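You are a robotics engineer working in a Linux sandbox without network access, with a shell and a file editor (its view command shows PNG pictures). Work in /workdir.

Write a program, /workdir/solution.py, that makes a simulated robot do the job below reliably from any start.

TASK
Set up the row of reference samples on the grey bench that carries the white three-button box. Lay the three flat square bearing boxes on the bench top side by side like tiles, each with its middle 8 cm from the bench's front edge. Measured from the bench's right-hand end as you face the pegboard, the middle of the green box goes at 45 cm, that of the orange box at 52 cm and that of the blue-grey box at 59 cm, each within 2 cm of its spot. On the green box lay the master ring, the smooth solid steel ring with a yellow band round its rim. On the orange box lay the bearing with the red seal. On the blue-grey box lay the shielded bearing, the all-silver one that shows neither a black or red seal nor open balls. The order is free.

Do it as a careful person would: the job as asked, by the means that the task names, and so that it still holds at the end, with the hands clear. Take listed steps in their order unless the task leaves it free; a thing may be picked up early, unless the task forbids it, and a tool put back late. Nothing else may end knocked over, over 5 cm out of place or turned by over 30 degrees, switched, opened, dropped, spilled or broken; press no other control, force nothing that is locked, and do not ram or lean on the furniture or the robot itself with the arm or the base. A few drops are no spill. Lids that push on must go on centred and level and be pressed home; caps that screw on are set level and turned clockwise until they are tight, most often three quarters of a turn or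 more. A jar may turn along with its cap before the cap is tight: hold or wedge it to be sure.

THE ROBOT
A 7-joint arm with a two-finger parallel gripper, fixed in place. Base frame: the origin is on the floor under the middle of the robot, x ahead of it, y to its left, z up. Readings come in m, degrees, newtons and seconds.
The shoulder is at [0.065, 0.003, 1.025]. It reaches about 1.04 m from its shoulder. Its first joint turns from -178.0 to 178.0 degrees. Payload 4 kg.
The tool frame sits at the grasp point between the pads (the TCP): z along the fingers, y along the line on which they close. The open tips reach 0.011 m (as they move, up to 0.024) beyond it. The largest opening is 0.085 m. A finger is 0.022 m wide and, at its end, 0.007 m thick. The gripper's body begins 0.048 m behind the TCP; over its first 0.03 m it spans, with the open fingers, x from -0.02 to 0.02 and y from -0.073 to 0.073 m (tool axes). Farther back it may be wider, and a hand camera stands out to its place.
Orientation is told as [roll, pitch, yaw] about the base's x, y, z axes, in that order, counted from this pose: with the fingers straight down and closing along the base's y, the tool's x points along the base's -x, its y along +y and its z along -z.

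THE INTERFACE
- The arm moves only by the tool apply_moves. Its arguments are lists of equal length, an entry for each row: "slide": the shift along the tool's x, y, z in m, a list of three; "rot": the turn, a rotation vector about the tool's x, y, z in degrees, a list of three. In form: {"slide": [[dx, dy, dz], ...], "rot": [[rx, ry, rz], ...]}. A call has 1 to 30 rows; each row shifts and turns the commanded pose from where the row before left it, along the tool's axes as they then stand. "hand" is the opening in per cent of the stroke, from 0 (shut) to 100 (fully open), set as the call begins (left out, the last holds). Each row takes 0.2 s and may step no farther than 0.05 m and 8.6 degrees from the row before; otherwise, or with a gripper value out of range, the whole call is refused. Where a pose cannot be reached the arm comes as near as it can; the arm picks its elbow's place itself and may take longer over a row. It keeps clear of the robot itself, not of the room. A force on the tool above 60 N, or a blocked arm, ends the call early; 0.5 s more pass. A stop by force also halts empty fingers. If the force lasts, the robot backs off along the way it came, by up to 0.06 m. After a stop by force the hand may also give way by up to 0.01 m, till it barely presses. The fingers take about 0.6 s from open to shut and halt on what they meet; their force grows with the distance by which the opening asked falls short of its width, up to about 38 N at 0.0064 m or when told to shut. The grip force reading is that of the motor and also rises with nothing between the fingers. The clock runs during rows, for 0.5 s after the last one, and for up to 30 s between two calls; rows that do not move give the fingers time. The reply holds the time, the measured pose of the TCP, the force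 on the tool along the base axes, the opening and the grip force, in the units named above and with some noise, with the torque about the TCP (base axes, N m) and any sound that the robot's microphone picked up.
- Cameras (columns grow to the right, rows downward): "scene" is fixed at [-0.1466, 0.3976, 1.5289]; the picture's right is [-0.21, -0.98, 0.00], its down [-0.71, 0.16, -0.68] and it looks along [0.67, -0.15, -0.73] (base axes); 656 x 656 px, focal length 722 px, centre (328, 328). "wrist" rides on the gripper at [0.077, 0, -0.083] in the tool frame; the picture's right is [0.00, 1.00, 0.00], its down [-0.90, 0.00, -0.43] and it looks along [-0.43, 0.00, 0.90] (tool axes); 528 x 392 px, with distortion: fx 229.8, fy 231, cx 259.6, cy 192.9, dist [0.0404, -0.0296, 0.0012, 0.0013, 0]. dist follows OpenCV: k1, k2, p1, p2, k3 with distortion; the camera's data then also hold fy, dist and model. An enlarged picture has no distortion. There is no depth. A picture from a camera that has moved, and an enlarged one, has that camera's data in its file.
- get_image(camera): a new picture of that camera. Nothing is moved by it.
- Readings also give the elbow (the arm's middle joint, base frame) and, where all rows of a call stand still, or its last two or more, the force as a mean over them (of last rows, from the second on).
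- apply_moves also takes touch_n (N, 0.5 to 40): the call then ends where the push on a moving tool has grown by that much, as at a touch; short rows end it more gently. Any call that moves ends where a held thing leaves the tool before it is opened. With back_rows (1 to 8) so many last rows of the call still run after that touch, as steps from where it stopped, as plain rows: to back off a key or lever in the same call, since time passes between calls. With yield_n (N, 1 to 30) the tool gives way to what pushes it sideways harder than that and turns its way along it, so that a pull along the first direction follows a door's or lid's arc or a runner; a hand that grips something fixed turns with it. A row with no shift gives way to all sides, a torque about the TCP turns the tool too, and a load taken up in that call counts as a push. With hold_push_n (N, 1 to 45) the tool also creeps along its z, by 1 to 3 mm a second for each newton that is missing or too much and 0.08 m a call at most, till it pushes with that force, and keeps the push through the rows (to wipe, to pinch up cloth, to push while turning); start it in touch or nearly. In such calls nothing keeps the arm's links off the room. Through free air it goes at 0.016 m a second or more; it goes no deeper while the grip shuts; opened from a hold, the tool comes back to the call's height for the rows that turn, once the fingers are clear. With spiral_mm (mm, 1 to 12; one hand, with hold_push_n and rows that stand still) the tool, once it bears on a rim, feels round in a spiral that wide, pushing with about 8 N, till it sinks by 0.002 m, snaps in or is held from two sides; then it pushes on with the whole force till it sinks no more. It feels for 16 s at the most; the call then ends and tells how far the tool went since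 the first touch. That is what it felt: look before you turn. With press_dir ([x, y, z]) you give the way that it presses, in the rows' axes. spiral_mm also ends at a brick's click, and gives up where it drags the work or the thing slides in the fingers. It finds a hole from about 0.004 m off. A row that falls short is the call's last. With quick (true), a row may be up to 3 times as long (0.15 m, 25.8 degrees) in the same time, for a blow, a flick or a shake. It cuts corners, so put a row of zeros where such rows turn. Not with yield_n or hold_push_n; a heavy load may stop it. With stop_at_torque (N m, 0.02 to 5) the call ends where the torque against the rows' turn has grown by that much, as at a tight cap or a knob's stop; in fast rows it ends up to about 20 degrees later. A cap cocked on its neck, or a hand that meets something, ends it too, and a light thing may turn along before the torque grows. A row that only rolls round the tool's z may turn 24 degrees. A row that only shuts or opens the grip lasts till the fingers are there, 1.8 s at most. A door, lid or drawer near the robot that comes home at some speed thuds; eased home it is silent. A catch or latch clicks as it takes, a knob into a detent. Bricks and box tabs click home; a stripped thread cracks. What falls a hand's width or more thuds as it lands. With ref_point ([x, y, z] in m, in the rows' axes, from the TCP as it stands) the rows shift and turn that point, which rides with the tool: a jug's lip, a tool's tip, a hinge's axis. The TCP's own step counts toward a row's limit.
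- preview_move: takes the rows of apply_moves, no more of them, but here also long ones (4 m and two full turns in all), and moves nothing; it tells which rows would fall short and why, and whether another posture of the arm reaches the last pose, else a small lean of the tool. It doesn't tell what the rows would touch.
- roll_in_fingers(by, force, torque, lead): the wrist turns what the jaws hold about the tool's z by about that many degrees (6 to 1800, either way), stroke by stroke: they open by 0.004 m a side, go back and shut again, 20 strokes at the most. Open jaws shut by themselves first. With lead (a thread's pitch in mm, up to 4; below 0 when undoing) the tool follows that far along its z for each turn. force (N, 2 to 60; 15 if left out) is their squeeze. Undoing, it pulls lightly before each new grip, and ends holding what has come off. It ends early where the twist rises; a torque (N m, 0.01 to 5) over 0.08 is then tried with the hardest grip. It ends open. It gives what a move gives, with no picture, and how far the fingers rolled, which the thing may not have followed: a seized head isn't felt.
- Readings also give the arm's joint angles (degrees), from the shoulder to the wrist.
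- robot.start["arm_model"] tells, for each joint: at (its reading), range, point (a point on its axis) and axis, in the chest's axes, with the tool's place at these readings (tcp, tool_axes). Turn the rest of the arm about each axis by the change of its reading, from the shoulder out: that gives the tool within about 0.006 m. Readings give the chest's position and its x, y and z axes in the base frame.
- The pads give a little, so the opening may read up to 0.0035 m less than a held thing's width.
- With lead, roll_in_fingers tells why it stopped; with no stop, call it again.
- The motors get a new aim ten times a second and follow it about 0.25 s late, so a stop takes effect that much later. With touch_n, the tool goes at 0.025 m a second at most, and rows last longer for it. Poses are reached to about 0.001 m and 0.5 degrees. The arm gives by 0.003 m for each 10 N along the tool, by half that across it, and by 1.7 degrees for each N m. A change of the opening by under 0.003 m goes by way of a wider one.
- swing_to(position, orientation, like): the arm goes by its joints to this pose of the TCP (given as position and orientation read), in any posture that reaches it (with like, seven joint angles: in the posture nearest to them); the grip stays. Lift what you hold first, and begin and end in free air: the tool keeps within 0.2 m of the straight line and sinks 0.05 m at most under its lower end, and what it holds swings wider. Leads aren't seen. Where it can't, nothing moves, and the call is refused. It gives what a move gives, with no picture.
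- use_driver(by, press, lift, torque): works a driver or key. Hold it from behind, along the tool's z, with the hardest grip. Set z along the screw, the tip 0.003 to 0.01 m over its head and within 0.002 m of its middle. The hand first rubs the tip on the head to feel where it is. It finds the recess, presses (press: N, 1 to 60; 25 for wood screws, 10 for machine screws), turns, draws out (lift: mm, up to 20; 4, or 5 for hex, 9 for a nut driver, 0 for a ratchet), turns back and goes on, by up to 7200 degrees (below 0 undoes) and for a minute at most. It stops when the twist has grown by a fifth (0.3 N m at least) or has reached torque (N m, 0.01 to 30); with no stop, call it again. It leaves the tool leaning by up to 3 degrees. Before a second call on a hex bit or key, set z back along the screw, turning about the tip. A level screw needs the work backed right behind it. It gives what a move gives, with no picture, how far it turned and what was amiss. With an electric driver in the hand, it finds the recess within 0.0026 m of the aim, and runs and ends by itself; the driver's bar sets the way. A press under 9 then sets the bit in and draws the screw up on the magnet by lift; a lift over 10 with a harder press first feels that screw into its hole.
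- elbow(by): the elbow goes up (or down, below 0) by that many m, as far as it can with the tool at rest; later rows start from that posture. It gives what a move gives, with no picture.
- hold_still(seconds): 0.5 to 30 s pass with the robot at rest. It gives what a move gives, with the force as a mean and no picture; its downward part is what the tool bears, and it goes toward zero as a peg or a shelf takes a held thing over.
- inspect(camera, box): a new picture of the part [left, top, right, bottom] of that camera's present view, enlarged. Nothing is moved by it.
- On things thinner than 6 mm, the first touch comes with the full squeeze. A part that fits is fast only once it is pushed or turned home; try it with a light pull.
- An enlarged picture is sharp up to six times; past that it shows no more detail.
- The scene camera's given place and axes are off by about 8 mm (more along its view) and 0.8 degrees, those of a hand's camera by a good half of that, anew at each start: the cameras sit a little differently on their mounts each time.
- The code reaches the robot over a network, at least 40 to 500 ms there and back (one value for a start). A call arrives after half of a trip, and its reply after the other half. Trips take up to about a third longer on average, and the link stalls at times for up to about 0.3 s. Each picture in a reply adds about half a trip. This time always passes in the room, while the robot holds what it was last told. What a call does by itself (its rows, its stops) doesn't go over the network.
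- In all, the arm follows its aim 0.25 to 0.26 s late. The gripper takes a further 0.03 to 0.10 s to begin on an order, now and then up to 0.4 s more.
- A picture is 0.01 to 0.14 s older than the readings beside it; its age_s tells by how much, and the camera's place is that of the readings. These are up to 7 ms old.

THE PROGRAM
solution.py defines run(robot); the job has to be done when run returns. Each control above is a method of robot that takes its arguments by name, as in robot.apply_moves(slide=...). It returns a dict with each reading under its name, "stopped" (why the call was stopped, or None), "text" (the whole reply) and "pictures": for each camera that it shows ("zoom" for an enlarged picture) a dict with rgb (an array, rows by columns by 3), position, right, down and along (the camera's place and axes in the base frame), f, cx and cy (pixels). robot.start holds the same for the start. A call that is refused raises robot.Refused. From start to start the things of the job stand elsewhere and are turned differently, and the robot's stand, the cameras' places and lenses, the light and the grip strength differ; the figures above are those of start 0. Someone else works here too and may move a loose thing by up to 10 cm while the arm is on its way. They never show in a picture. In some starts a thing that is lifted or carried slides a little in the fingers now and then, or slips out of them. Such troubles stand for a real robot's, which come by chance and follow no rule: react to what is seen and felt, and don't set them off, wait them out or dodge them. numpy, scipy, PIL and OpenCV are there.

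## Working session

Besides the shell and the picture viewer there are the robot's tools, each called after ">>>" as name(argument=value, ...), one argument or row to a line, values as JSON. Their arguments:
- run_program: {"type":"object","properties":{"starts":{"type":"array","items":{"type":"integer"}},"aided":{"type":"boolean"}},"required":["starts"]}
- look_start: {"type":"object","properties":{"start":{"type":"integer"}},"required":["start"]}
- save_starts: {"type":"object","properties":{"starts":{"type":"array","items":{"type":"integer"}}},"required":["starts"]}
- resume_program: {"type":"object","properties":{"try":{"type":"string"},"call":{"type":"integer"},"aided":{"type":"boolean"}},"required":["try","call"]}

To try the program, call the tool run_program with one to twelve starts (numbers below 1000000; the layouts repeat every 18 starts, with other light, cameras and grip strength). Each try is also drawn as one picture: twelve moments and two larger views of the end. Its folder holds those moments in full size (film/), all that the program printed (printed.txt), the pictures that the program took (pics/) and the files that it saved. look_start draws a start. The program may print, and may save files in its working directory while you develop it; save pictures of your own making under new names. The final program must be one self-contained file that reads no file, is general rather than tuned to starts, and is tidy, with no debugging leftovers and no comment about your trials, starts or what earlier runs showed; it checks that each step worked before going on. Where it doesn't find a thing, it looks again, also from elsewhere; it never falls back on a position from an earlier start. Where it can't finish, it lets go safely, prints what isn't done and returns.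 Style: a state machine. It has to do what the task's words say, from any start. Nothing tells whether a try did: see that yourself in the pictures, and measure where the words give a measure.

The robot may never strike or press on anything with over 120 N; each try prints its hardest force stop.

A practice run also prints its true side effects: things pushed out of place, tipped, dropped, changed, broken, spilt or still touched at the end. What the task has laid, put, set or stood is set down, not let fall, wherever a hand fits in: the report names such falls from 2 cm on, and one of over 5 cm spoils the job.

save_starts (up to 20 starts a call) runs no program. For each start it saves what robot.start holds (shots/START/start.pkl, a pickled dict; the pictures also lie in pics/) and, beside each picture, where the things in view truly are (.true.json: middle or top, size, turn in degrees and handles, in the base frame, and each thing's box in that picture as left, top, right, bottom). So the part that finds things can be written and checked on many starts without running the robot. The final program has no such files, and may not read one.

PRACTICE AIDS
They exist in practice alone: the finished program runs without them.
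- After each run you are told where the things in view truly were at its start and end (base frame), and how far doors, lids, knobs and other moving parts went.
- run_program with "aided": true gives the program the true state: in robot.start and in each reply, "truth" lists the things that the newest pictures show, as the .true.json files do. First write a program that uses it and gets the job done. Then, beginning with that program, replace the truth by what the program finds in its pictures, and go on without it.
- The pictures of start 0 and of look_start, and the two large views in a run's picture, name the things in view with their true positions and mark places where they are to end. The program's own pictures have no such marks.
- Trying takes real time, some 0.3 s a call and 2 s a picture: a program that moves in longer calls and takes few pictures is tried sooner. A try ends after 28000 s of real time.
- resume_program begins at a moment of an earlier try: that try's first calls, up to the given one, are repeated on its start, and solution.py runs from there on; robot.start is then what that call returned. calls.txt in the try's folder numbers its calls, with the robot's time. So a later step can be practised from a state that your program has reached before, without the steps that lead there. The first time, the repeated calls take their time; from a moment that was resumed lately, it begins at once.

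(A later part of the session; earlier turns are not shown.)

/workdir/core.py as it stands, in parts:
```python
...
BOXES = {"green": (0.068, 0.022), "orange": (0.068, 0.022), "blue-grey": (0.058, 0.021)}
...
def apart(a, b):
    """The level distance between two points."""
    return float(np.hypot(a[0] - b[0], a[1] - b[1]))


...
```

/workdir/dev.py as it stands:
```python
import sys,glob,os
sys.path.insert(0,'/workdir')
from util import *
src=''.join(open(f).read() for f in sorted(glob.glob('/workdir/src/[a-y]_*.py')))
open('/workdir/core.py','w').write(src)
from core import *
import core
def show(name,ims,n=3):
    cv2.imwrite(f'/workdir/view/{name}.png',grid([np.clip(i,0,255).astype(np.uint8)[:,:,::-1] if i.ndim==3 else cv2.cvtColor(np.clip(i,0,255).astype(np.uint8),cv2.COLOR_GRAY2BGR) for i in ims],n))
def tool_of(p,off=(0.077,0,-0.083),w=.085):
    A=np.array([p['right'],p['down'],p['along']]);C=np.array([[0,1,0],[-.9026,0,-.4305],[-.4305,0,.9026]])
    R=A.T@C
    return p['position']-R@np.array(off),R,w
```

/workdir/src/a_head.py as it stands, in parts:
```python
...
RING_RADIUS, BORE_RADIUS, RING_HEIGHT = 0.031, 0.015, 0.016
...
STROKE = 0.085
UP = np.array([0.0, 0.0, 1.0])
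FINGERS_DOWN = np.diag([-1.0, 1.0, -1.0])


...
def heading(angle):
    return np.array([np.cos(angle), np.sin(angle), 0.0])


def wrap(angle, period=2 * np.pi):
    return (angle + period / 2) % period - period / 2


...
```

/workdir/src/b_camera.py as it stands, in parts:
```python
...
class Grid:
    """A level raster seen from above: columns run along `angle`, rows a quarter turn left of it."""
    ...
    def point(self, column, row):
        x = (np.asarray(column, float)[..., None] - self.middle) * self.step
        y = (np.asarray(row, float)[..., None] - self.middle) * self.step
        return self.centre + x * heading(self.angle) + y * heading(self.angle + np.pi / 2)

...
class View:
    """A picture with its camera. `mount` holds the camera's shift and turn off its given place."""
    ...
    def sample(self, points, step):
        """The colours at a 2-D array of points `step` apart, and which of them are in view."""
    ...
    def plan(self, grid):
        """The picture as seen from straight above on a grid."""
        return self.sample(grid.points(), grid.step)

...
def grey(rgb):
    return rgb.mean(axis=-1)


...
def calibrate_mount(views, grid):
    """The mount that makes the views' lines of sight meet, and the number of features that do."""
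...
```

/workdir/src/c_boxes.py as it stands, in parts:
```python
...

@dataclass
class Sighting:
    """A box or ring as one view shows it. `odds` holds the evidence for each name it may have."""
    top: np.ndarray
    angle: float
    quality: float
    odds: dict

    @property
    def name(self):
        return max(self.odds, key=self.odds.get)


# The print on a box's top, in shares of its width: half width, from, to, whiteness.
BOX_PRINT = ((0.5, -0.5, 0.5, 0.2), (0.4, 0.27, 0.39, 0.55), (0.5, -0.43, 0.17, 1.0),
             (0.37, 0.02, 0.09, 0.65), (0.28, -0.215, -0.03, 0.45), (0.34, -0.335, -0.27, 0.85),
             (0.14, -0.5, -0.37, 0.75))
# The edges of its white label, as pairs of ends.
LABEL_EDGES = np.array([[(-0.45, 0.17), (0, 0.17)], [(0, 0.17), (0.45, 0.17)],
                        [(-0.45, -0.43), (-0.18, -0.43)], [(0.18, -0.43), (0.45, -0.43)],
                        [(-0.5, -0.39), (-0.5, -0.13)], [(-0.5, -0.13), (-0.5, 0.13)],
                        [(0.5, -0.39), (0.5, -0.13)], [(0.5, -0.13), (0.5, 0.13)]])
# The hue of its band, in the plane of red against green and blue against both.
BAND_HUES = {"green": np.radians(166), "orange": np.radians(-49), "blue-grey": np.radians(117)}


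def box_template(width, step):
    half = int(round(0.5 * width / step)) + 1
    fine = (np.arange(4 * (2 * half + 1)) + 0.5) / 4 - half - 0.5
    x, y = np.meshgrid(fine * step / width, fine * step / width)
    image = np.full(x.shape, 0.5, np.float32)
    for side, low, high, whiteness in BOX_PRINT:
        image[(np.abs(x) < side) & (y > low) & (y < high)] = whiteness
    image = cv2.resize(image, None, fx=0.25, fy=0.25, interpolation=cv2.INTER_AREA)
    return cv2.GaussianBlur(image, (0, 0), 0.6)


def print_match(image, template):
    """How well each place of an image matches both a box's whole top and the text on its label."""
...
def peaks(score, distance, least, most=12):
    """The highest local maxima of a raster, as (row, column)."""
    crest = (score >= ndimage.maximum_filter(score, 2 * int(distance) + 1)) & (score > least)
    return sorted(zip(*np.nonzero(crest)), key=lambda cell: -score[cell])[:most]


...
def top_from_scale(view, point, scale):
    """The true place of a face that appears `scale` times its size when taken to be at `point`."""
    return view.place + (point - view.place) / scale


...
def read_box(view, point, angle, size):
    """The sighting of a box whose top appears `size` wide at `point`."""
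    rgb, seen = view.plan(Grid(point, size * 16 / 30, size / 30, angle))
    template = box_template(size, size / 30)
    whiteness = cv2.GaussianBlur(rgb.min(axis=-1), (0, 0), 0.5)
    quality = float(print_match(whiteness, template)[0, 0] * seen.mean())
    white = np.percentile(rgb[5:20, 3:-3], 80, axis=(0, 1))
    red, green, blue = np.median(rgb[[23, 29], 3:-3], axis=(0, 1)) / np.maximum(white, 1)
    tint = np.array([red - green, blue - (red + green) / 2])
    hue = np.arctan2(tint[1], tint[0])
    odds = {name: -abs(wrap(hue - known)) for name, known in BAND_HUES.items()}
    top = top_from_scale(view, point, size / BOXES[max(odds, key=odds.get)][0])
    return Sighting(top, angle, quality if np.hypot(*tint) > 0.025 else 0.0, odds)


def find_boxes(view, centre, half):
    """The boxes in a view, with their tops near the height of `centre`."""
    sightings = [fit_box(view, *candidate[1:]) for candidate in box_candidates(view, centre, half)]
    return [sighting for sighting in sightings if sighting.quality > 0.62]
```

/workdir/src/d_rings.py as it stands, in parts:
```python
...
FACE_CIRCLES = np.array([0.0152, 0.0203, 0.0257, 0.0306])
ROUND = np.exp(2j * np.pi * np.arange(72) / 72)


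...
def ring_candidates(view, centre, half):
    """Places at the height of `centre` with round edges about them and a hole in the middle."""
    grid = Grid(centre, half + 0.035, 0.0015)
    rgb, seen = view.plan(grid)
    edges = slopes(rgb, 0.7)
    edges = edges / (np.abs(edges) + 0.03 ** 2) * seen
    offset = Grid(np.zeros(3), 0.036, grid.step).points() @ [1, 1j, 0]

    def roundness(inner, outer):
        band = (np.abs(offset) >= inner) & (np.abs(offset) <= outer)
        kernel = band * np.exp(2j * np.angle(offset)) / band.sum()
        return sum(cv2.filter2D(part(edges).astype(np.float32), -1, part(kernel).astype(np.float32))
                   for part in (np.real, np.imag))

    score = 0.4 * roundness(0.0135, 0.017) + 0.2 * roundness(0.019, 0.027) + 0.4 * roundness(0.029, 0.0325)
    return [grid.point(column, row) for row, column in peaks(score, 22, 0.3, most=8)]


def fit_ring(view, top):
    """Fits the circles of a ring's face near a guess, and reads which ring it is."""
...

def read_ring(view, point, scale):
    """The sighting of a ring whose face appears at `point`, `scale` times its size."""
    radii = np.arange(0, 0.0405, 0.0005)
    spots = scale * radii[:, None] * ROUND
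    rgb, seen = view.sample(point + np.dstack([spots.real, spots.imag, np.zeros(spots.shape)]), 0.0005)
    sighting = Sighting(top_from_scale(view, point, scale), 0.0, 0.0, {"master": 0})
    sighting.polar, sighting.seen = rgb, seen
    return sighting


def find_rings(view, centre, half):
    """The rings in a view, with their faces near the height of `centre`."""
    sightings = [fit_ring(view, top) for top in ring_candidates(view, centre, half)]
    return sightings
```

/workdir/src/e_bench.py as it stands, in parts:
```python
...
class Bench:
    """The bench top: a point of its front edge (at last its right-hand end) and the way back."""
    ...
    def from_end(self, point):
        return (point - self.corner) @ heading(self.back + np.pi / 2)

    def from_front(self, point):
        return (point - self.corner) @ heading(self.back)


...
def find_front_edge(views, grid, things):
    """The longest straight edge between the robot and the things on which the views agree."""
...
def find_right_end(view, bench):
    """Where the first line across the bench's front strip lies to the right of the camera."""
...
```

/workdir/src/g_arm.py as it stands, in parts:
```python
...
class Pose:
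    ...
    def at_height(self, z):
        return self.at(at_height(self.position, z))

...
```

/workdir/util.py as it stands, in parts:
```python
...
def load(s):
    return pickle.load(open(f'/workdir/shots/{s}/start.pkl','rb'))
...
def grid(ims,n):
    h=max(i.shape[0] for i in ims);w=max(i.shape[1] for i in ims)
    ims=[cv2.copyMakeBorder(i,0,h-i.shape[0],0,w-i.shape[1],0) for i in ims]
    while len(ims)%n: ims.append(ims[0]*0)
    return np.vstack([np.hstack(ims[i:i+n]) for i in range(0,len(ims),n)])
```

View /workdir/start0/pics/000_scene.png

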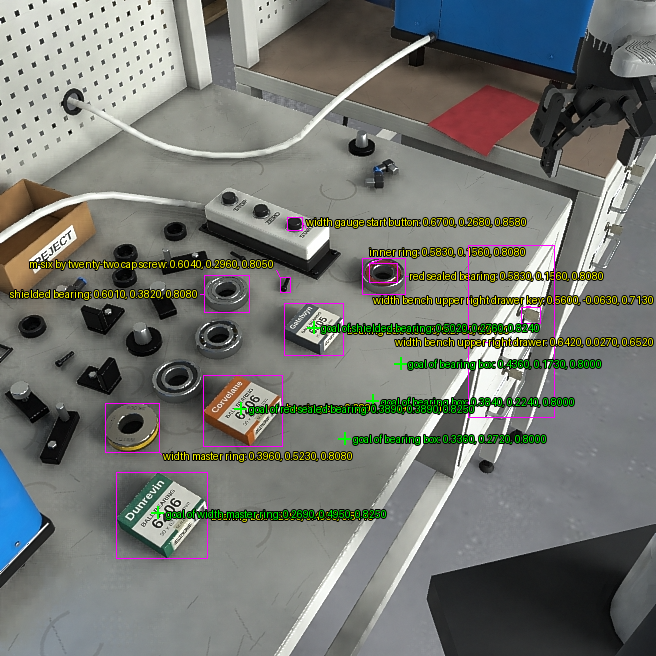

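```bash
cd /workdir && cat >> dev.py <<'EOF'
import time
def data(s,run='004'):
    d=pickle.load(open(f'/workdir/runs/{run}_start{s}/data.pkl','rb'))
    m=np.zeros(6);out=[]
    for tag,dd in d['views']:
        v=View.__new__(View);v.__dict__.update(dd);v.rgb=v.rgb.astype(np.float32);v.mount=m;out.append((tag,v))
    d['views']=out;d['mount']=m;d['B']=Bench(*d['bench'])
    f=f'/workdir/view/mount_{run}_{s}.npy'
    if os.path.exists(f): m[:]=np.load(f)
    return d
STARTS=(0,2,4,7,10,13,15,17)
EOF
ls runs/004_start0 runs/004_start0/film | head -40
cat > t4.py <<'EOF'
from dev import *
for s in STARTS:
    d=data(s);m=d['mount'];m[:]=0
    V=[v for t,v in d['views'] if t in('high','low')]
    c=at_height(np.mean(d['boxes'],0),.81)
    t0=time.time()
    m1,n1=calibrate_mount(V[:3],Grid(c,.3,.0015))
    m[:]=m1
    m2,n2=calibrate_mount(V[:6],Grid(c,.3,.001))
    m[:]=m2
    hv=[v for t,v in d['views'] if t.startswith('hover')]
    m3,n3=calibrate_mount(V[:6]+hv[-2:],Grid(c,.3,.001))
    print(s,'%.1fs'%(time.time()-t0))
    for mm,n in((m1,n1),(m2,n2),(m3,n3)): print('   ',np.round(mm[:3]*1000,1),np.round(np.degrees(mm[3:]),2),n)
    m[:]=m2
    for v in V[:6]:
        print('     ',[(b.name,np.round((b.top-min(d['boxes'],key=lambda q:apart(q,b.top))-[0,0,.011])*1000,1).tolist()) for b in find_boxes(v,at_height(c,.822),.25)])
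    np.save(f'view/mount_004_{s}.npy',m2)
EOF
python t4.py
```

```text
runs/004_start0:
calls.txt
data.pkl
film
film.png
pics
printed.txt
solution.py

runs/004_start0/film:
00_0s.png
01_10s.png
02_20s.png
03_20s.png
04_27s.png
05_36s.png
06_43s.png
07_51s.png
08_61s.png
09_61s.png
10_66s.png
11_71s.png
0 3.4s
    [4.9 2.  4. ] [ 0.51 -0.05 -0.03] 115
    [  3.9  11.7 -11.2] [ 0.23 -0.23  0.24] 629
    [4.1 5.3 2. ] [ 0.24 -0.19  0.26] 971
      [('orange', [-0.4, 0.1, 16.7]), ('green', [0.7, -1.3, 19.0]), ('blue-grey', [-1.2, 1.4, 17.7])]
      [('green', [-0.8, -0.5, 17.9]), ('orange', [-2.5, 1.5, 21.2]), ('blue-grey', [-4.2, 4.1, 21.8])]
      [('orange', [0.8, -1.7, 20.1]), ('green', [3.0, -4.3, 20.8]), ('blue-grey', [-0.3, 0.2, 15.5])]
      [('green', [1.4, -2.1, 17.1]), ('orange', [-0.4, -0.1, 15.2])]
      [('orange', [-0.8, -0.4, 14.6]), ('green', [0.5, -1.0, 15.9])]
      [('blue-grey', [-0.7, 0.8, 15.6]), ('orange', [-0.6, -0.4, 14.0])]
2 3.1s
    [-2.6 -2.7 -4.9] [0.54 0.13 0.18] 118
    [-1.6 -5.1  2.2] [ 0.44  0.3  -0.07] 591
    [-1.7 -3.6 -0.6] [ 0.43  0.29 -0.12] 1108
      [('orange', [-0.4, 0.4, -0.0]), ('green', [0.9, -0.7, -0.0]), ('blue-grey', [-1.9, 1.7, -0.2])]
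      [('green', [-1.6, -0.2, -0.8]), ('orange', [-3.1, 1.2, -0.0]), ('blue-grey', [-3.2, 1.9, -2.1])]
      [('orange', [1.5, -1.6, 2.3]), ('green', [4.9, -4.3, 4.6]), ('blue-grey', [-0.6, -0.1, -2.1])]
      [('orange', [-0.4, -0.1, -3.2]), ('green', [0.4, -0.7, -2.5])]
      [('orange', [-0.3, 0.2, -3.9]), ('blue-grey', [-0.6, 0.7, -3.6]), ('green', [1.2, -0.3, -2.5])]
      [('blue-grey', [-1.1, 0.0, -4.3]), ('orange', [-0.7, -0.1, -3.9])]
4 2.9s
    [ 0.4 -0.5 -1.8] [ 0.27  0.4  -0.39] 126
    [  0.3   5.9 -16.8] [ 0.33  0.4  -0.55] 829
    [ 0.4  0.7 -5.9] [ 0.31  0.41 -0.59] 1325
      [('orange', [0.1, -0.8, 10.4]), ('green', [0.4, -0.8, 9.2]), ('blue-grey', [0.6, -1.2, 10.2])]
      [('orange', [-0.7, -0.1, 14.6]), ('blue-grey', [3.3, -2.7, 7.8]), ('green', [1.0, -1.0, 11.5])]
      [('green', [2.7, -2.4, 14.6]), ('orange', [0.4, -0.9, 12.3]), ('blue-grey', [0.4, -0.7, 9.0])]
      [('green', [1.5, -1.3, 12.1]), ('orange', [-0.2, -0.7, 10.3])]
      [('green', [0.5, -1.1, 11.0]), ('orange', [-0.7, -1.3, 10.3])]
      [('orange', [-0.3, -1.0, 10.2]), ('blue-grey', [0.3, -1.8, 9.9])]
7 3.9s
    [-3.   0.7  0.3] [ 0.07 -0.45  0.53] 114
    [-0.6  1.6  2. ] [-0.09 -0.07  0.05] 845
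    [-0.6  3.3 -1.7] [-0.08 -0.07  0.04] 1485
      [('orange', [-0.1, -1.4, -4.3]), ('blue-grey', [0.4, -1.0, -5.7]), ('green', [-0.3, -1.7, -3.5])]
      [('orange', [-1.1, -0.7, -2.4]), ('blue-grey', [3.2, -2.5, -9.4]), ('green', [-0.8, -1.2, -4.3])]
      [('orange', [-0.4, -1.0, -4.7]), ('blue-grey', [0.1, -0.4, -4.5]), ('green', [-0.8, -0.9, -4.7])]
      [('orange', [-0.4, -1.5, -4.7]), ('green', [-1.1, -1.4, -4.7])]
      [('orange', [-0.9, -1.7, -4.7]), ('green', [-1.1, -1.5, -4.0]), ('blue-grey', [-0.2, -1.8, -5.9])]
      [('orange', [-0.5, -1.7, -5.4]), ('blue-grey', [0.3, -0.8, -4.4])]
10 3.9s
    [-1.3 -0.1 -0.4] [ 0.67 -0.09 -0.14] 129
    [-1.   1.4 -3.8] [ 0.64 -0.05 -0.25] 820
    [-1.   3.2 -7.2] [ 0.61 -0.05 -0.29] 1345
      [('green', [0.5, -0.1, -5.6]), ('blue-grey', [0.9, -0.9, -5.8]), ('orange', [0.2, -0.4, -5.6])]
      [('green', [1.3, -0.4, -4.4]), ('blue-grey', [0.8, -0.1, -3.8]), ('orange', [0.9, -0.5, -4.8])]
      [('green', [0.7, 0.3, -4.8]), ('orange', [-0.1, 0.4, -5.6]), ('blue-grey', [0.3, -0.2, -5.8])]
      [('green', [-0.3, 0.6, -6.2]), ('orange', [0.0, -0.2, -4.8])]
      [('orange', [-1.5, -1.1, -6.3]), ('green', [-0.1, -0.5, -4.8]), ('blue-grey', [-0.2, -1.4, -5.3])]
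      [('orange', [-0.4, -0.6, -6.3]), ('blue-grey', [0.4, -0.7, -4.6])]
13 3.1s
    [-2.9 -1.6 -3.2] [ 0.29  0.07 -0.05] 115
    [-2.4 -2.3  1. ] [ 0.14  0.14 -0.12] 924
    [-2.4 -2.3  1. ] [ 0.13  0.13 -0.12] 1502
      [('orange', [-0.5, -0.5, -0.0]), ('green', [-0.8, -0.4, -1.2]), ('blue-grey', [0.5, -2.1, -3.7])]
      [('orange', [0.3, -0.7, -1.2]), ('green', [-0.1, -0.0, -1.2]), ('blue-grey', [-0.7, 0.1, 1.0])]
      [('green', [-1.0, 0.4, -1.2]), ('orange', [-0.8, 0.1, -1.2]), ('blue-grey', [-0.2, -0.4, -4.5])]
      [('orange', [-0.7, -0.3, -1.4]), ('green', [-1.1, 0.0, -1.4])]
      [('orange', [-2.0, -1.4, -2.6]), ('green', [-1.2, -0.6, -0.7]), ('blue-grey', [-0.9, -2.3, -2.3])]
      [('orange', [-0.8, -0.7, -1.4]), ('blue-grey', [0.1, -2.4, -2.9])]
15 4.1s
    [ 0.8 -0.2 -0.8] [-0.26  0.34 -0.38] 123
    [ 0.1 -4.7 10.5] [-0.21  0.25 -0.32] 987
    [ 0.3  1.1 -2.3] [-0.18  0.27 -0.23] 1552
      [('green', [-0.3, -0.3, -14.6]), ('orange', [0.2, -0.7, -13.4]), ('blue-grey', [0.9, -2.1, -16.1])]
      [('orange', [0.9, -0.5, -13.3]), ('green', [0.6, -0.3, -13.3]), ('blue-grey', [2.0, -1.3, -14.8])]
      [('green', [-0.5, 1.0, -15.7]), ('orange', [0.4, -0.1, -14.5]), ('blue-grey', [0.8, -0.6, -17.2])]
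      [('green', [-1.0, 0.6, -15.6]), ('orange', [0.1, -0.3, -15.6])]
      [('green', [-1.3, -0.3, -14.8]), ('orange', [-0.5, -1.0, -14.4]), ('blue-grey', [-0.2, -3.4, -16.5])]
      [('blue-grey', [0.7, -1.5, -14.6]), ('orange', [0.1, -0.5, -14.5])]
17 3.4s
    [-2.   4.7  8.4] [-0.45 -0.23 -0.45] 125
    [-1.9  2.2 15. ] [-0.55 -0.2  -0.46] 890
    [-1.9  4.1 10.7] [-0.53 -0.21 -0.44] 1325
      [('orange', [-1.5, -1.1, -6.5]), ('green', [-0.5, -0.7, -5.4]), ('blue-grey', [-0.4, -2.5, -9.1])]
      [('blue-grey', [1.1, -3.1, -9.1]), ('orange', [-1.0, -1.1, -5.4]), ('green', [-0.2, -0.8, -6.5])]
      [('green', [-2.8, 1.7, -10.1]), ('blue-grey', [-0.7, -1.3, -7.9]), ('orange', [-1.7, -0.6, -6.5])]
      [('green', [-0.7, -0.4, -5.8]), ('orange', [-1.5, -0.8, -5.8])]
      [('orange', [-2.0, -1.3, -6.3]), ('green', [-1.4, -0.7, -5.8]), ('blue-grey', [-1.6, -2.5, -6.7])]
      [('blue-grey', [-0.7, -2.8, -8.1]), ('orange', [-1.9, -1.6, -8.6])]
```

```bash
cd /workdir && cat > t5.py <<'EOF'
from dev import *
# emulate touch: shift mount along the tool z
for s in STARTS:
    d=data(s);m=d['mount']
    V=[v for t,v in d['views'] if t=='low'][:3]
    c=at_height(np.mean(d['boxes'],0),.822)
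    for it in range(2):
        dz=np.median([b.top[2]-BOXES[b.name][1] for v in V for b in find_boxes(v,c,.25)])-.8+.001
        m[:3]+=V[0].given_axes@(V[0].tool[1][:,2]*dz)
    print(s,np.round(m[:3]*1000,1))
    np.save(f'view/mount_004_{s}.npy',m)
EOF
python t5.py
cat > t6.py <<'EOF'
from dev import *
ims=[]
for s in STARTS:
    d=data(s)
    R={k.split()[0].replace('width','master'):v for k,v in d['rings'].items()}
    c=at_height(np.mean(list(R.values()),0),.816)
    for t,v in d['views']:
        if t.startswith('zoom'): continue
        t0=time.time()
        cand=ring_candidates(v,c,.3)
        out=[]
        for top in cand:
            r=fit_ring(v,top)
            n=min(R,key=lambda k:apart(R[k],top))
            e=apart(R[n],top)
            out.append((n[:3] if e<.02 else 'XXX')+str(np.round((r.top-R[n]-[0,0,.008])*1000).astype(int).tolist() if e<.02 and n not in('open','black') else '').replace(' ',''))
        if s in(0,7,17): print(s,t[:12],'%.2f'%(time.time()-t0),*out)
EOF
python t6.py
```

```text
0 [3.9 4.5 3.9]
2 [-1.6 -4.  -0. ]
4 [ 0.4  0.9 -6.3]
7 [-0.6  3.  -1. ]
10 [-1.   3.3 -7.7]
13 [-2.4 -2.   0.3]
15 [ 0.1  1.1 -1.6]
17 [-1.8  4.5 10.3]
0 high 0.21 red[19,-28,-45] ope bla XXX mas[-4,20,-83] shi[30,-4,-67] XXX XXX
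0 high 0.22 bla ope mas[33,12,-103] red[35,-34,-43] XXX XXX XXX XXX
0 high 0.24 ope shi[-2,-2,1] bla mas[-10,25,-42] XXX XXX XXX XXX
0 low 0.23 bla ope mas[-4,15,-26] XXX XXX XXX XXX
0 low 0.26 bla red[6,-25,-23] shi[-1,0,-4] mas[0,1,-3] ope XXX
0 low 0.24 bla ope shi[-2,0,-3] red[14,-25,-26] XXX XXX XXX XXX
0 low 0.13 red[-1,0,-6]
0 low 0.12 red[-6,5,-14]
0 low 0.12 red[-9,7,-15]
0 hover red se 0.13 red[-1,0,-4]
0 hover shield 0.21 bla shi[-2,-1,-8] ope XXX XXX XXX XXX
0 hover shield 0.21 ope shi[2,-3,-12] XXX XXX XXX XXX XXX XXX
0 hover open b 0.25 bla ope shi[-2,1,-3] XXX XXX XXX XXX
0 hover open b 0.17 shi[0,1,-5] bla ope mas[-15,15,-17]
0 hover black  0.20 bla mas[-6,5,-10] ope XXX XXX XXX
0 hover width  0.20 bla mas[-4,4,-8] XXX XXX XXX
7 high 0.20 red[0,-2,-4] ope bla shi[0,-1,-3] mas[-1,10,-50] XXX XXX
7 high 0.19 bla ope red[31,-26,-39] mas[4,1,-8] XXX XXX XXX XXX
7 high 0.20 shi[-1,-1,2] bla mas[-10,24,-44] ope XXX XXX XXX red[-1,1,4]
7 low 0.20 bla ope mas[-1,2,-4] XXX XXX XXX
7 low 0.25 bla ope red[0,0,-1] shi[0,0,0] mas[-1,0,-2] XXX XXX
7 low 0.26 red[1,-2,-4] bla ope shi[0,0,-2] XXX XXX XXX XXX
7 low 0.14 red[0,0,-1]
7 low 0.11
7 low 0.11
7 hover red se 0.13 red[0,-1,0]
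7 hover shield 0.20 bla shi[1,0,0] ope XXX red[-7,-14,-11] XXX XXX
7 hover shield 0.18 ope shi[0,0,0] XXX XXX XXX XXX
7 hover open b 0.21 ope bla shi[0,0,-1] XXX XXX XXX XXX
7 hover open b 0.20 bla shi[1,0,-2] ope mas[-1,1,-1] XXX XXX XXX
7 hover black  0.20 ope bla mas[-2,1,-2] XXX XXX XXX
7 hover width  0.15 bla mas[-1,1,-1] XXX
17 high 0.17 red[0,-1,-1] bla ope mas[-1,3,-11] XXX
17 high 0.20 bla ope red[2,-1,-1] mas[2,1,-7] XXX XXX XXX XXX
17 high 0.22 shi[-2,-2,2] bla ope mas[-6,21,-34] XXX XXX XXX XXX
17 low 0.19 bla ope mas[-2,3,-4] XXX XXX XXX
17 low 0.19 bla red[0,-2,-1] shi[-1,-1,0] ope mas[0,0,0] XXX
17 low 0.19 red[-1,0,0] bla ope shi[1,-1,-3] XXX XXX XXX XXX
17 low 0.13 red[0,-1,-3] XXX
17 low 0.12 red[0,0,-1]
17 low 0.11 red[-1,1,-3]
17 hover red se 0.11 red[0,-1,0]
17 hover shield 0.17 bla ope shi[-1,-1,-1] XXX XXX XXX
17 hover shield 0.17 shi[0,-1,-1] ope XXX XXX XXX XXX
17 hover open b 0.17 ope bla shi[-1,-1,0] XXX XXX XXX
17 hover open b 0.16 bla shi[0,-1,-1] mas[-1,1,0] ope XXX
17 hover black  0.17 bla ope mas[-2,1,0] XXX XXX XXX
17 hover width  0.14 bla mas[-1,0,0] XXX
```

```bash
cd /workdir && cat > t7.py <<'EOF'
from dev import *
for part,SS in (('a',STARTS[:4]),('b',STARTS[4:])):
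  ims=[]
  for s in SS:
    d=data(s)
    R={k.split()[0].replace('width','master'):v for k,v in d['rings'].items()}
    for kind in('zoom','hover'):
      for t,v in d['views']:
        if t.startswith(kind):
            n=t.split()[1].replace('width','master')
            ims.append(np.rot90(v.plan(Grid(at_height(R[n],.816),.045,.0005))[0]))
  show('rings_'+part,ims,7)
EOF
python t7.py
```

```text
(no output)
```

View /workdir/view/rings_a.png

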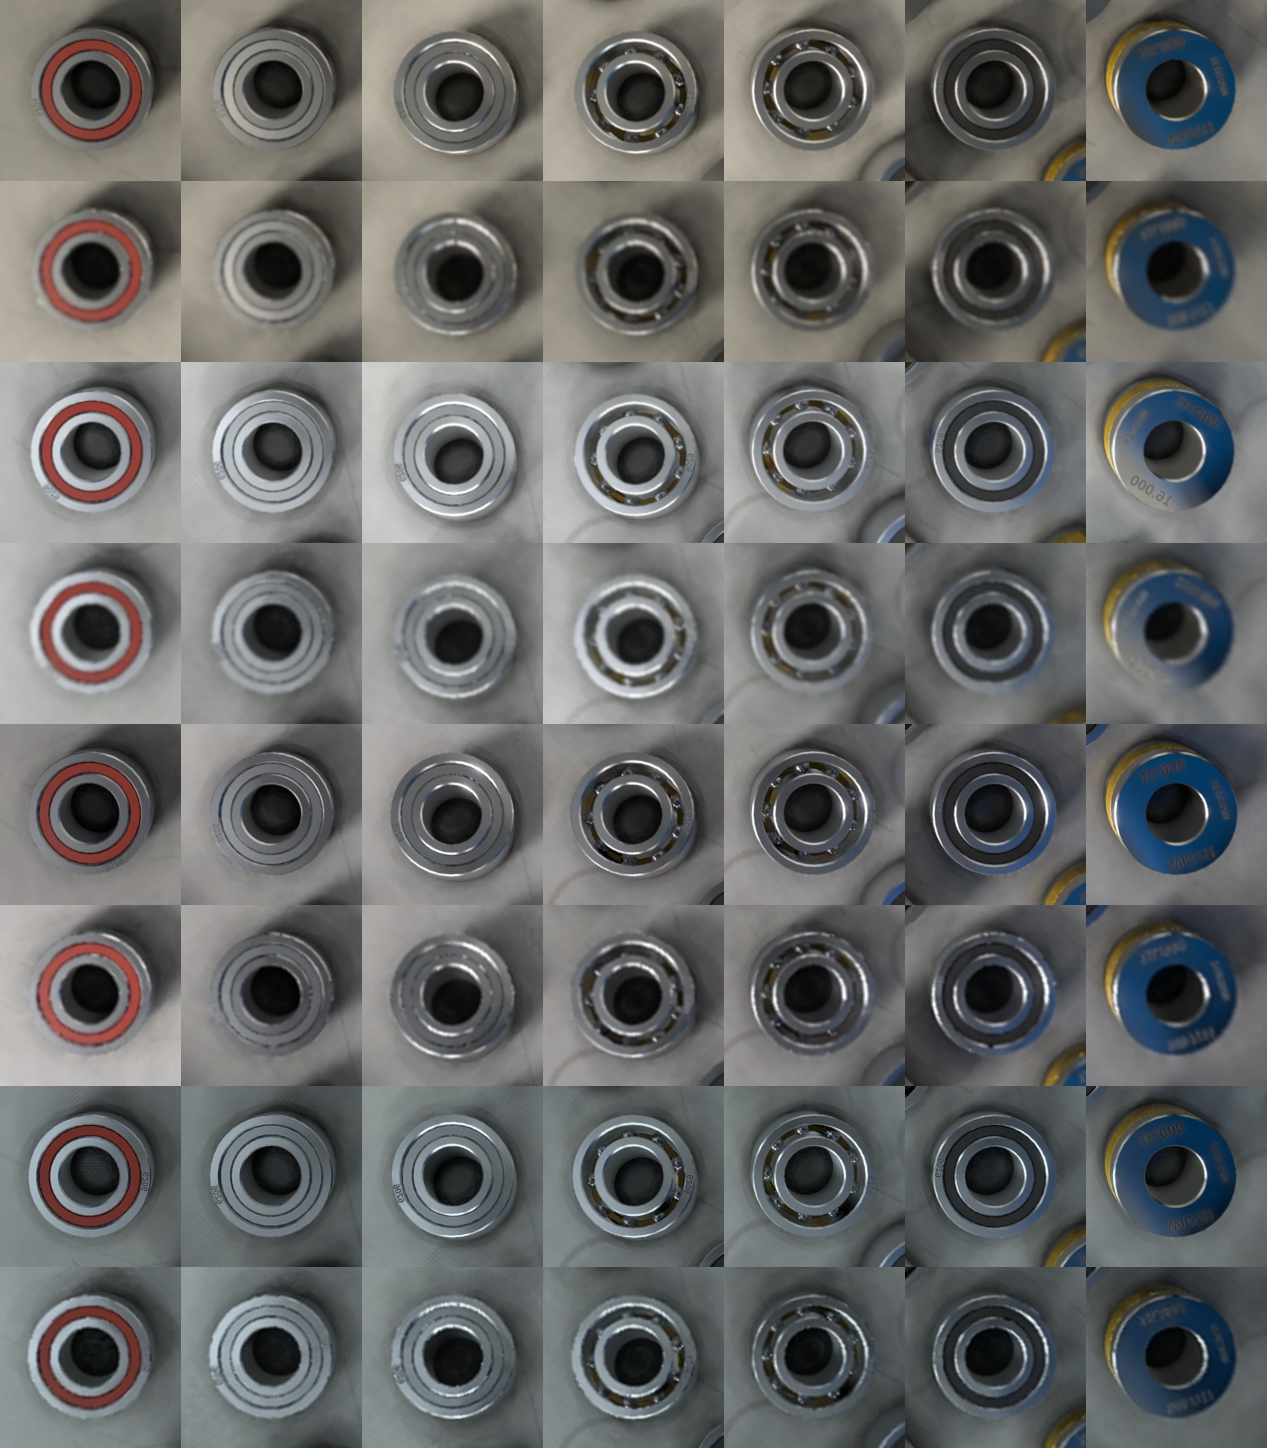

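View /workdir/view/rings_b.png

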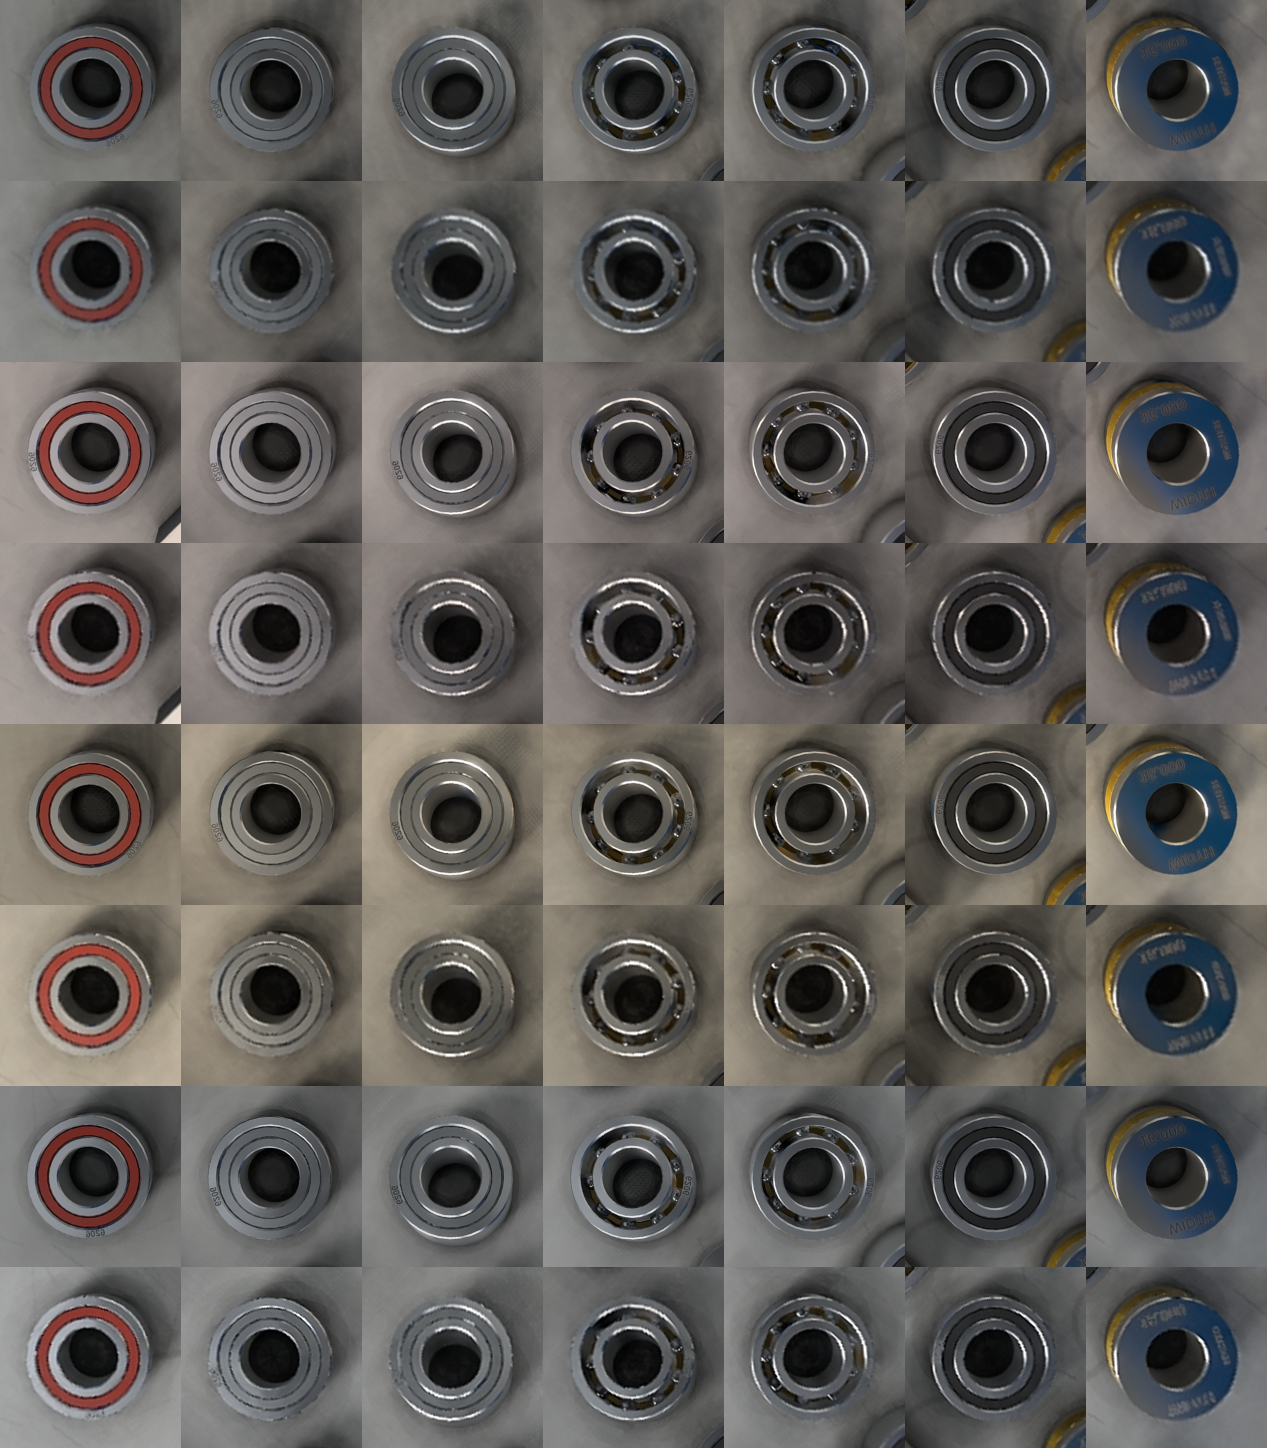

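```bash
cd /workdir && cat > t8.py <<'EOF'
from dev import *
def feats(view,point,scale):
    radii = np.arange(0.0125, 0.0345, 0.00025)
    around=np.exp(2j*np.pi*np.arange(180)/180)
    spots = scale * radii[:, None] * around
    rgb, seen = view.sample(point + np.dstack([spots.real, spots.imag, np.zeros(spots.shape)]), 0.00025)
    L=np.log(np.maximum(rgb,0)+10)
    g=L.mean(-1)
    def band(a,b,im=g): return im[(radii>=a/1000)&(radii<=b/1000)]
    seal=band(21.8,24.3).mean(0);inner=band(17,19.2).mean(0);outer=band(27,29).mean(0)
    dark=np.median(np.minimum(inner,outer)-seal)
    groove=np.median(np.minimum(inner-band(19.5,21.3).min(0),outer-band(25,26.7).min(0)))
    sc=band(21.8,24.3,L).mean(0);rc=(band(17,19.2,L).mean(0)+band(27,29,L).mean(0))/2
    dd=np.median(sc-rc,0);red=dd[0]-dd[1]
    sb=cv2.GaussianBlur(band(21.8,24.3).astype(np.float32),(0,0),1.0)
    rough=np.mean(np.abs(sb-np.roll(sb,4,1)))
    e=np.abs(np.diff(cv2.GaussianBlur(L,(0,0),1),axis=0,append=L[-1:])).max(-1)
    bore=np.percentile(band(14,16.3,e).max(0),25);rim=np.percentile(band(29.5,31.8,e).max(0),25)
    w=band(31.3,34,L).mean(0);yel=np.percentile(np.minimum(w[:,0],w[:,1]+.1)-w[:,2],90)-np.median(np.minimum(w[:,0],w[:,1]+.1)-w[:,2])
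    return np.array([dark,groove,red,rough,bore,rim,yel]),np.median(g,1)
core.read_ring=lambda v,p,s:(p,s)
rows={}
for s in STARTS:
    d=data(s)
    R={k.split()[0].replace('width','master'):v for k,v in d['rings'].items()}
    for t,v in d['views']:
        if t.startswith('zoom'):
            n=t.split()[1].replace('width','master')
            p,sc=fit_ring(v,at_height(R[n],.816)+[.002,-.001,0])
            f,prof=feats(v,p,sc)
            rows.setdefault(n,[]).append(np.concatenate([f,(top_from_scale(v,p,sc)-R[n]-[0,0,.008])*1000]))
np.set_printoptions(precision=2,suppress=True,linewidth=150)
print('dark groove red rough bore rim yel dx dy dz')
for n,r in rows.items():
    r=np.array(r);print(n);print('  ',r.min(0));print('  ',np.median(r,0));print('  ',r.max(0))
EOF
python t8.py
```

```text
dark groove red rough bore rim yel dx dy dz
red
   [ 0.3   0.78  0.71  0.01  0.16  0.03  0.01 -0.68 -1.09 -3.19]
   [ 0.48  1.49  0.75  0.01  0.23  0.07  0.01 -0.22 -0.59 -0.81]
   [ 0.72  1.97  0.83  0.01  0.34  0.13  0.02  0.73  0.02 -0.3 ]
shielded
   [-0.2   0.24 -0.02  0.01  0.17  0.05  0.01 -0.85 -0.91 -3.75]
   [ 0.02  0.52 -0.01  0.02  0.27  0.08  0.01  0.34 -0.25 -0.47]
   [0.12 0.93 0.   0.02 0.34 0.14 0.03 0.88 0.26 0.62]
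open
   [ 0.37  0.29  0.04  0.18  0.19  0.04  0.01 -0.88 -0.68 -4.13]
   [ 0.67  0.49  0.07  0.27  0.31  0.07  0.01  0.02 -0.01 -0.93]
   [ 0.9   0.81  0.09  0.32  0.37  0.15  0.02  0.74  0.59 -0.  ]
black
   [ 0.42  0.66  0.03  0.02  0.19  0.05  0.02 -0.8  -0.79 -3.49]
   [ 0.52  1.23  0.04  0.02  0.29  0.08  0.02 -0.17 -0.08 -0.95]
   [0.6  1.68 0.12 0.03 0.37 0.15 0.05 0.44 0.54 0.31]
master
   [-0.18 -0.05  0.01  0.06  0.25  0.14  0.23 -1.48 -0.49 -3.34]
   [-0.09 -0.02  0.06  0.07  0.35  0.21  0.26 -0.27  0.31 -0.57]
   [-0.06 -0.01  0.12  0.08  0.42  0.32  0.31  0.1   1.81  0.27]
```

```bash
cd /workdir && python - <<'EOF'
s=open('src/d_rings.py').read()
i=s.index('def read_ring')
s=s[:i]+'''def read_ring(view, point, scale):
    """The sighting of a ring whose face appears at `point`, `scale` times its size."""
    radii = np.arange(12.5, 34.5, 0.25)
    spots = 0.001 * scale * radii[:, None] * np.exp(2j * np.pi * np.arange(180) / 180)
    rgb, seen = view.sample(point + np.dstack([spots.real, spots.imag, np.zeros(spots.shape)]), 0.00025)
    colour = np.log(np.maximum(rgb, 0) + 10)
    shade = grey(colour)
    edge = np.abs(np.gradient(cv2.GaussianBlur(colour, (0, 0), 1), axis=0)).max(axis=-1) * seen

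    def band(image, inner, outer):
        return image[(radii >= inner) & (radii <= outer)]

    inner_race, seal, outer_race = (band(colour, *span).mean(axis=0) for span in ((17, 19.2), (21.8, 24.3), (27, 29)))
    grooves = np.median(np.minimum(grey(inner_race) - band(shade, 19.5, 21.3).min(axis=0),
                                   grey(outer_race) - band(shade, 25, 26.7).min(axis=0)))
    red, green, _ = np.median(seal - (inner_race + outer_race) / 2, axis=0)
    darkness = np.median(np.minimum(grey(inner_race), grey(outer_race)) - grey(seal))
    track = cv2.GaussianBlur(band(shade, 21.8, 24.3), (0, 0), 1)
    balls = np.abs(track - np.roll(track, 4, axis=1)).mean()
    bore, rim = (np.percentile(band(edge, *span).max(axis=0), 30) for span in ((14, 16.3), (29.5, 31.8)))
    name = ("red" if red - green > 0.35 else "master" if grooves < 0.1 else "open" if balls > 0.09
            else "black" if darkness > 0.27 else "shielded")
    quality = min(bore, 2 * max(rim, 0.3 * grooves))
    found = Sighting(name, top_from_scale(view, point, scale), 0.0, quality)
    found.features = (grooves, red - green, darkness, balls, bore, rim)
    return found
'''
s=s.replace('''    return [grid.point(column, row) for row, column in peaks(score, 22, 0.3, most=8)]''','''    return [(score[row, column], grid.point(column, row)) for row, column in peaks(score, 22, 0.3, most=8)]''')
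open('src/d_rings.py','w').write(s)
s=open('src/c_boxes.py').read()
i=s.index('@dataclass');j=s.index('# The print')
s=s[:i]+'''@dataclass
class Sighting:
    """A box or ring as it was seen: the middle of its top, and its turn."""
    name: str
    top: np.ndarray
    angle: float = 0.0
    quality: float = 1.0

    @property
    def width(self):
        return BOXES[self.name][0] if self.name in BOXES else 2 * RING_RADIUS

    @property
    def height(self):
        return BOXES[self.name][1] if self.name in BOXES else RING_HEIGHT

    @property
    def base(self):
        return self.top[2] - self.height

    def outside(self, points):
        """How far points lie outside its outline, seen from above."""
        x, y = (np.abs((points - self.top) @ heading(self.angle + turn)) for turn in (0, np.pi / 2))
        return (np.maximum(x, y) if self.name in BOXES else np.hypot(x, y)) - self.width / 2

    def outline(self):
        x, y = ROUND.real, ROUND.imag
        radius = self.width / 2 / (np.maximum(np.abs(x), np.abs(y)) if self.name in BOXES else 1.0)
        return (self.top + np.outer(radius * x, heading(self.angle))
                + np.outer(radius * y, heading(self.angle + np.pi / 2)))

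    def gap_to(self, other):
        if apart(self.top, other.top) < 0.02:
            return -self.width
        return min(self.outside(other.outline()).min(), other.outside(self.outline()).min())


'''+s[j:]
s=s.replace('''    odds = {name: -abs(wrap(hue - known)) for name, known in BAND_HUES.items()}
    top = top_from_scale(view, point, size / BOXES[max(odds, key=odds.get)][0])
    return Sighting(top, angle, quality if np.hypot(*tint) > 0.025 else 0.0, odds)''','''    name = min(BAND_HUES, key=lambda name: abs(wrap(hue - BAND_HUES[name])))
    top = top_from_scale(view, point, size / BOXES[name][0])
    return Sighting(name, top, angle, quality if np.hypot(*tint) > 0.025 else 0.0)''')
open('src/c_boxes.py','w').write(s)
s=open('src/d_rings.py').read()
s=s.replace("ROUND = np.exp(2j * np.pi * np.arange(72) / 72)\n","")
open('src/d_rings.py','w').write(s)
s=open('src/a_head.py').read()
s=s.replace("UP = np.array([0.0, 0.0, 1.0])\n","UP = np.array([0.0, 0.0, 1.0])\nROUND = np.exp(2j * np.pi * np.arange(72) / 72)\n")
open('src/a_head.py','w').write(s)
EOF
cat > t9.py <<'EOF'
from dev import *
T=[];F=[]
for s in STARTS:
    d=data(s);B=d['B']
    R={k.split()[0].replace('width','master'):v for k,v in d['rings'].items()}
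    c=at_height(np.mean(list(R.values()),0),.816)
    for t,v in d['views']:
        if t.startswith('zoom') or t=='high': continue
        for sc,top in ring_candidates(v,c,.3):
            n=min(R,key=lambda k:apart(R[k],top))
            (T if apart(R[n],top)<.02 else F).append(sc)
    V=[v for t,v in d['views'] if t in('high','low')]
    c=at_height(np.mean(d['boxes'],0),.8)
    out=[]
    for VV in (V[:3],V[:6],V[3:9]):
        t0=time.time()
        b=find_front_edge(VV,Grid(c,.5,.0015),d['boxes'])
        out.append(None if b is None else (round(np.degrees(b.back),2),round(1000*(b.from_front(B.point(.52,.08))-.08),1)))
    print(s,out,'%.1f'%(time.time()-t0),'ends',[None if (e:=find_right_end(v,b)) is None else round(1000*B.from_end(b.point(e,.08)),1) for v in V])
print(np.round(np.percentile(T,[0,2,5,10,50]),2),len(T),np.round(np.percentile(F,[50,75,90,95,100]),2),len(F))
EOF
python t9.py
```

```text
0 [(np.float64(44.64), np.float64(-1.2)), (np.float64(44.62), np.float64(-1.5)), (np.float64(44.7), np.float64(-2.9))] 0.8 ends [None, None, None, None, None, None, None, np.float64(2.3), np.float64(0.8)]
2 [(np.float64(44.91), np.float64(0.9)), (np.float64(44.93), np.float64(0.1)), (np.float64(44.96), np.float64(-1.4))] 0.9 ends [None, None, None, None, None, None, None, np.float64(2.7), np.float64(0.9)]
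4 [(np.float64(44.99), np.float64(0.5)), (np.float64(45.0), np.float64(0.1)), (np.float64(44.95), np.float64(-1.0))] 0.9 ends [None, None, None, None, None, None, None, np.float64(0.3), np.float64(0.1)]
7 [(np.float64(44.92), np.float64(0.7)), (np.float64(44.94), np.float64(0.4)), (np.float64(44.9), np.float64(-0.5))] 0.9 ends [None, None, None, None, None, None, None, np.float64(0.6), np.float64(-0.5)]
10 [(np.float64(44.91), np.float64(0.7)), (np.float64(44.95), np.float64(-0.2)), (np.float64(44.91), np.float64(-0.9))] 0.7 ends [None, None, None, None, None, None, None, np.float64(0.6), np.float64(-1.0)]
13 [(np.float64(44.96), np.float64(0.3)), (np.float64(44.97), np.float64(0.1)), (np.float64(45.04), np.float64(-0.5))] 0.9 ends [None, None, None, None, None, None, None, np.float64(0.3), np.float64(-0.6)]
15 [(np.float64(45.04), np.float64(0.1)), (np.float64(45.06), np.float64(-0.3)), (np.float64(44.98), np.float64(-0.8))] 0.8 ends [None, None, None, None, None, None, None, np.float64(-0.3), np.float64(-1.0)]
17 [(np.float64(44.93), np.float64(1.5)), (np.float64(44.93), np.float64(1.3)), (np.float64(44.99), np.float64(0.5))] 0.8 ends [None, None, None, None, None, None, None, np.float64(-0.1), np.float64(0.3)]
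[0.35 0.47 0.59 0.63 0.72] 262 [0.38 0.46 0.49 0.5  0.52] 217
```

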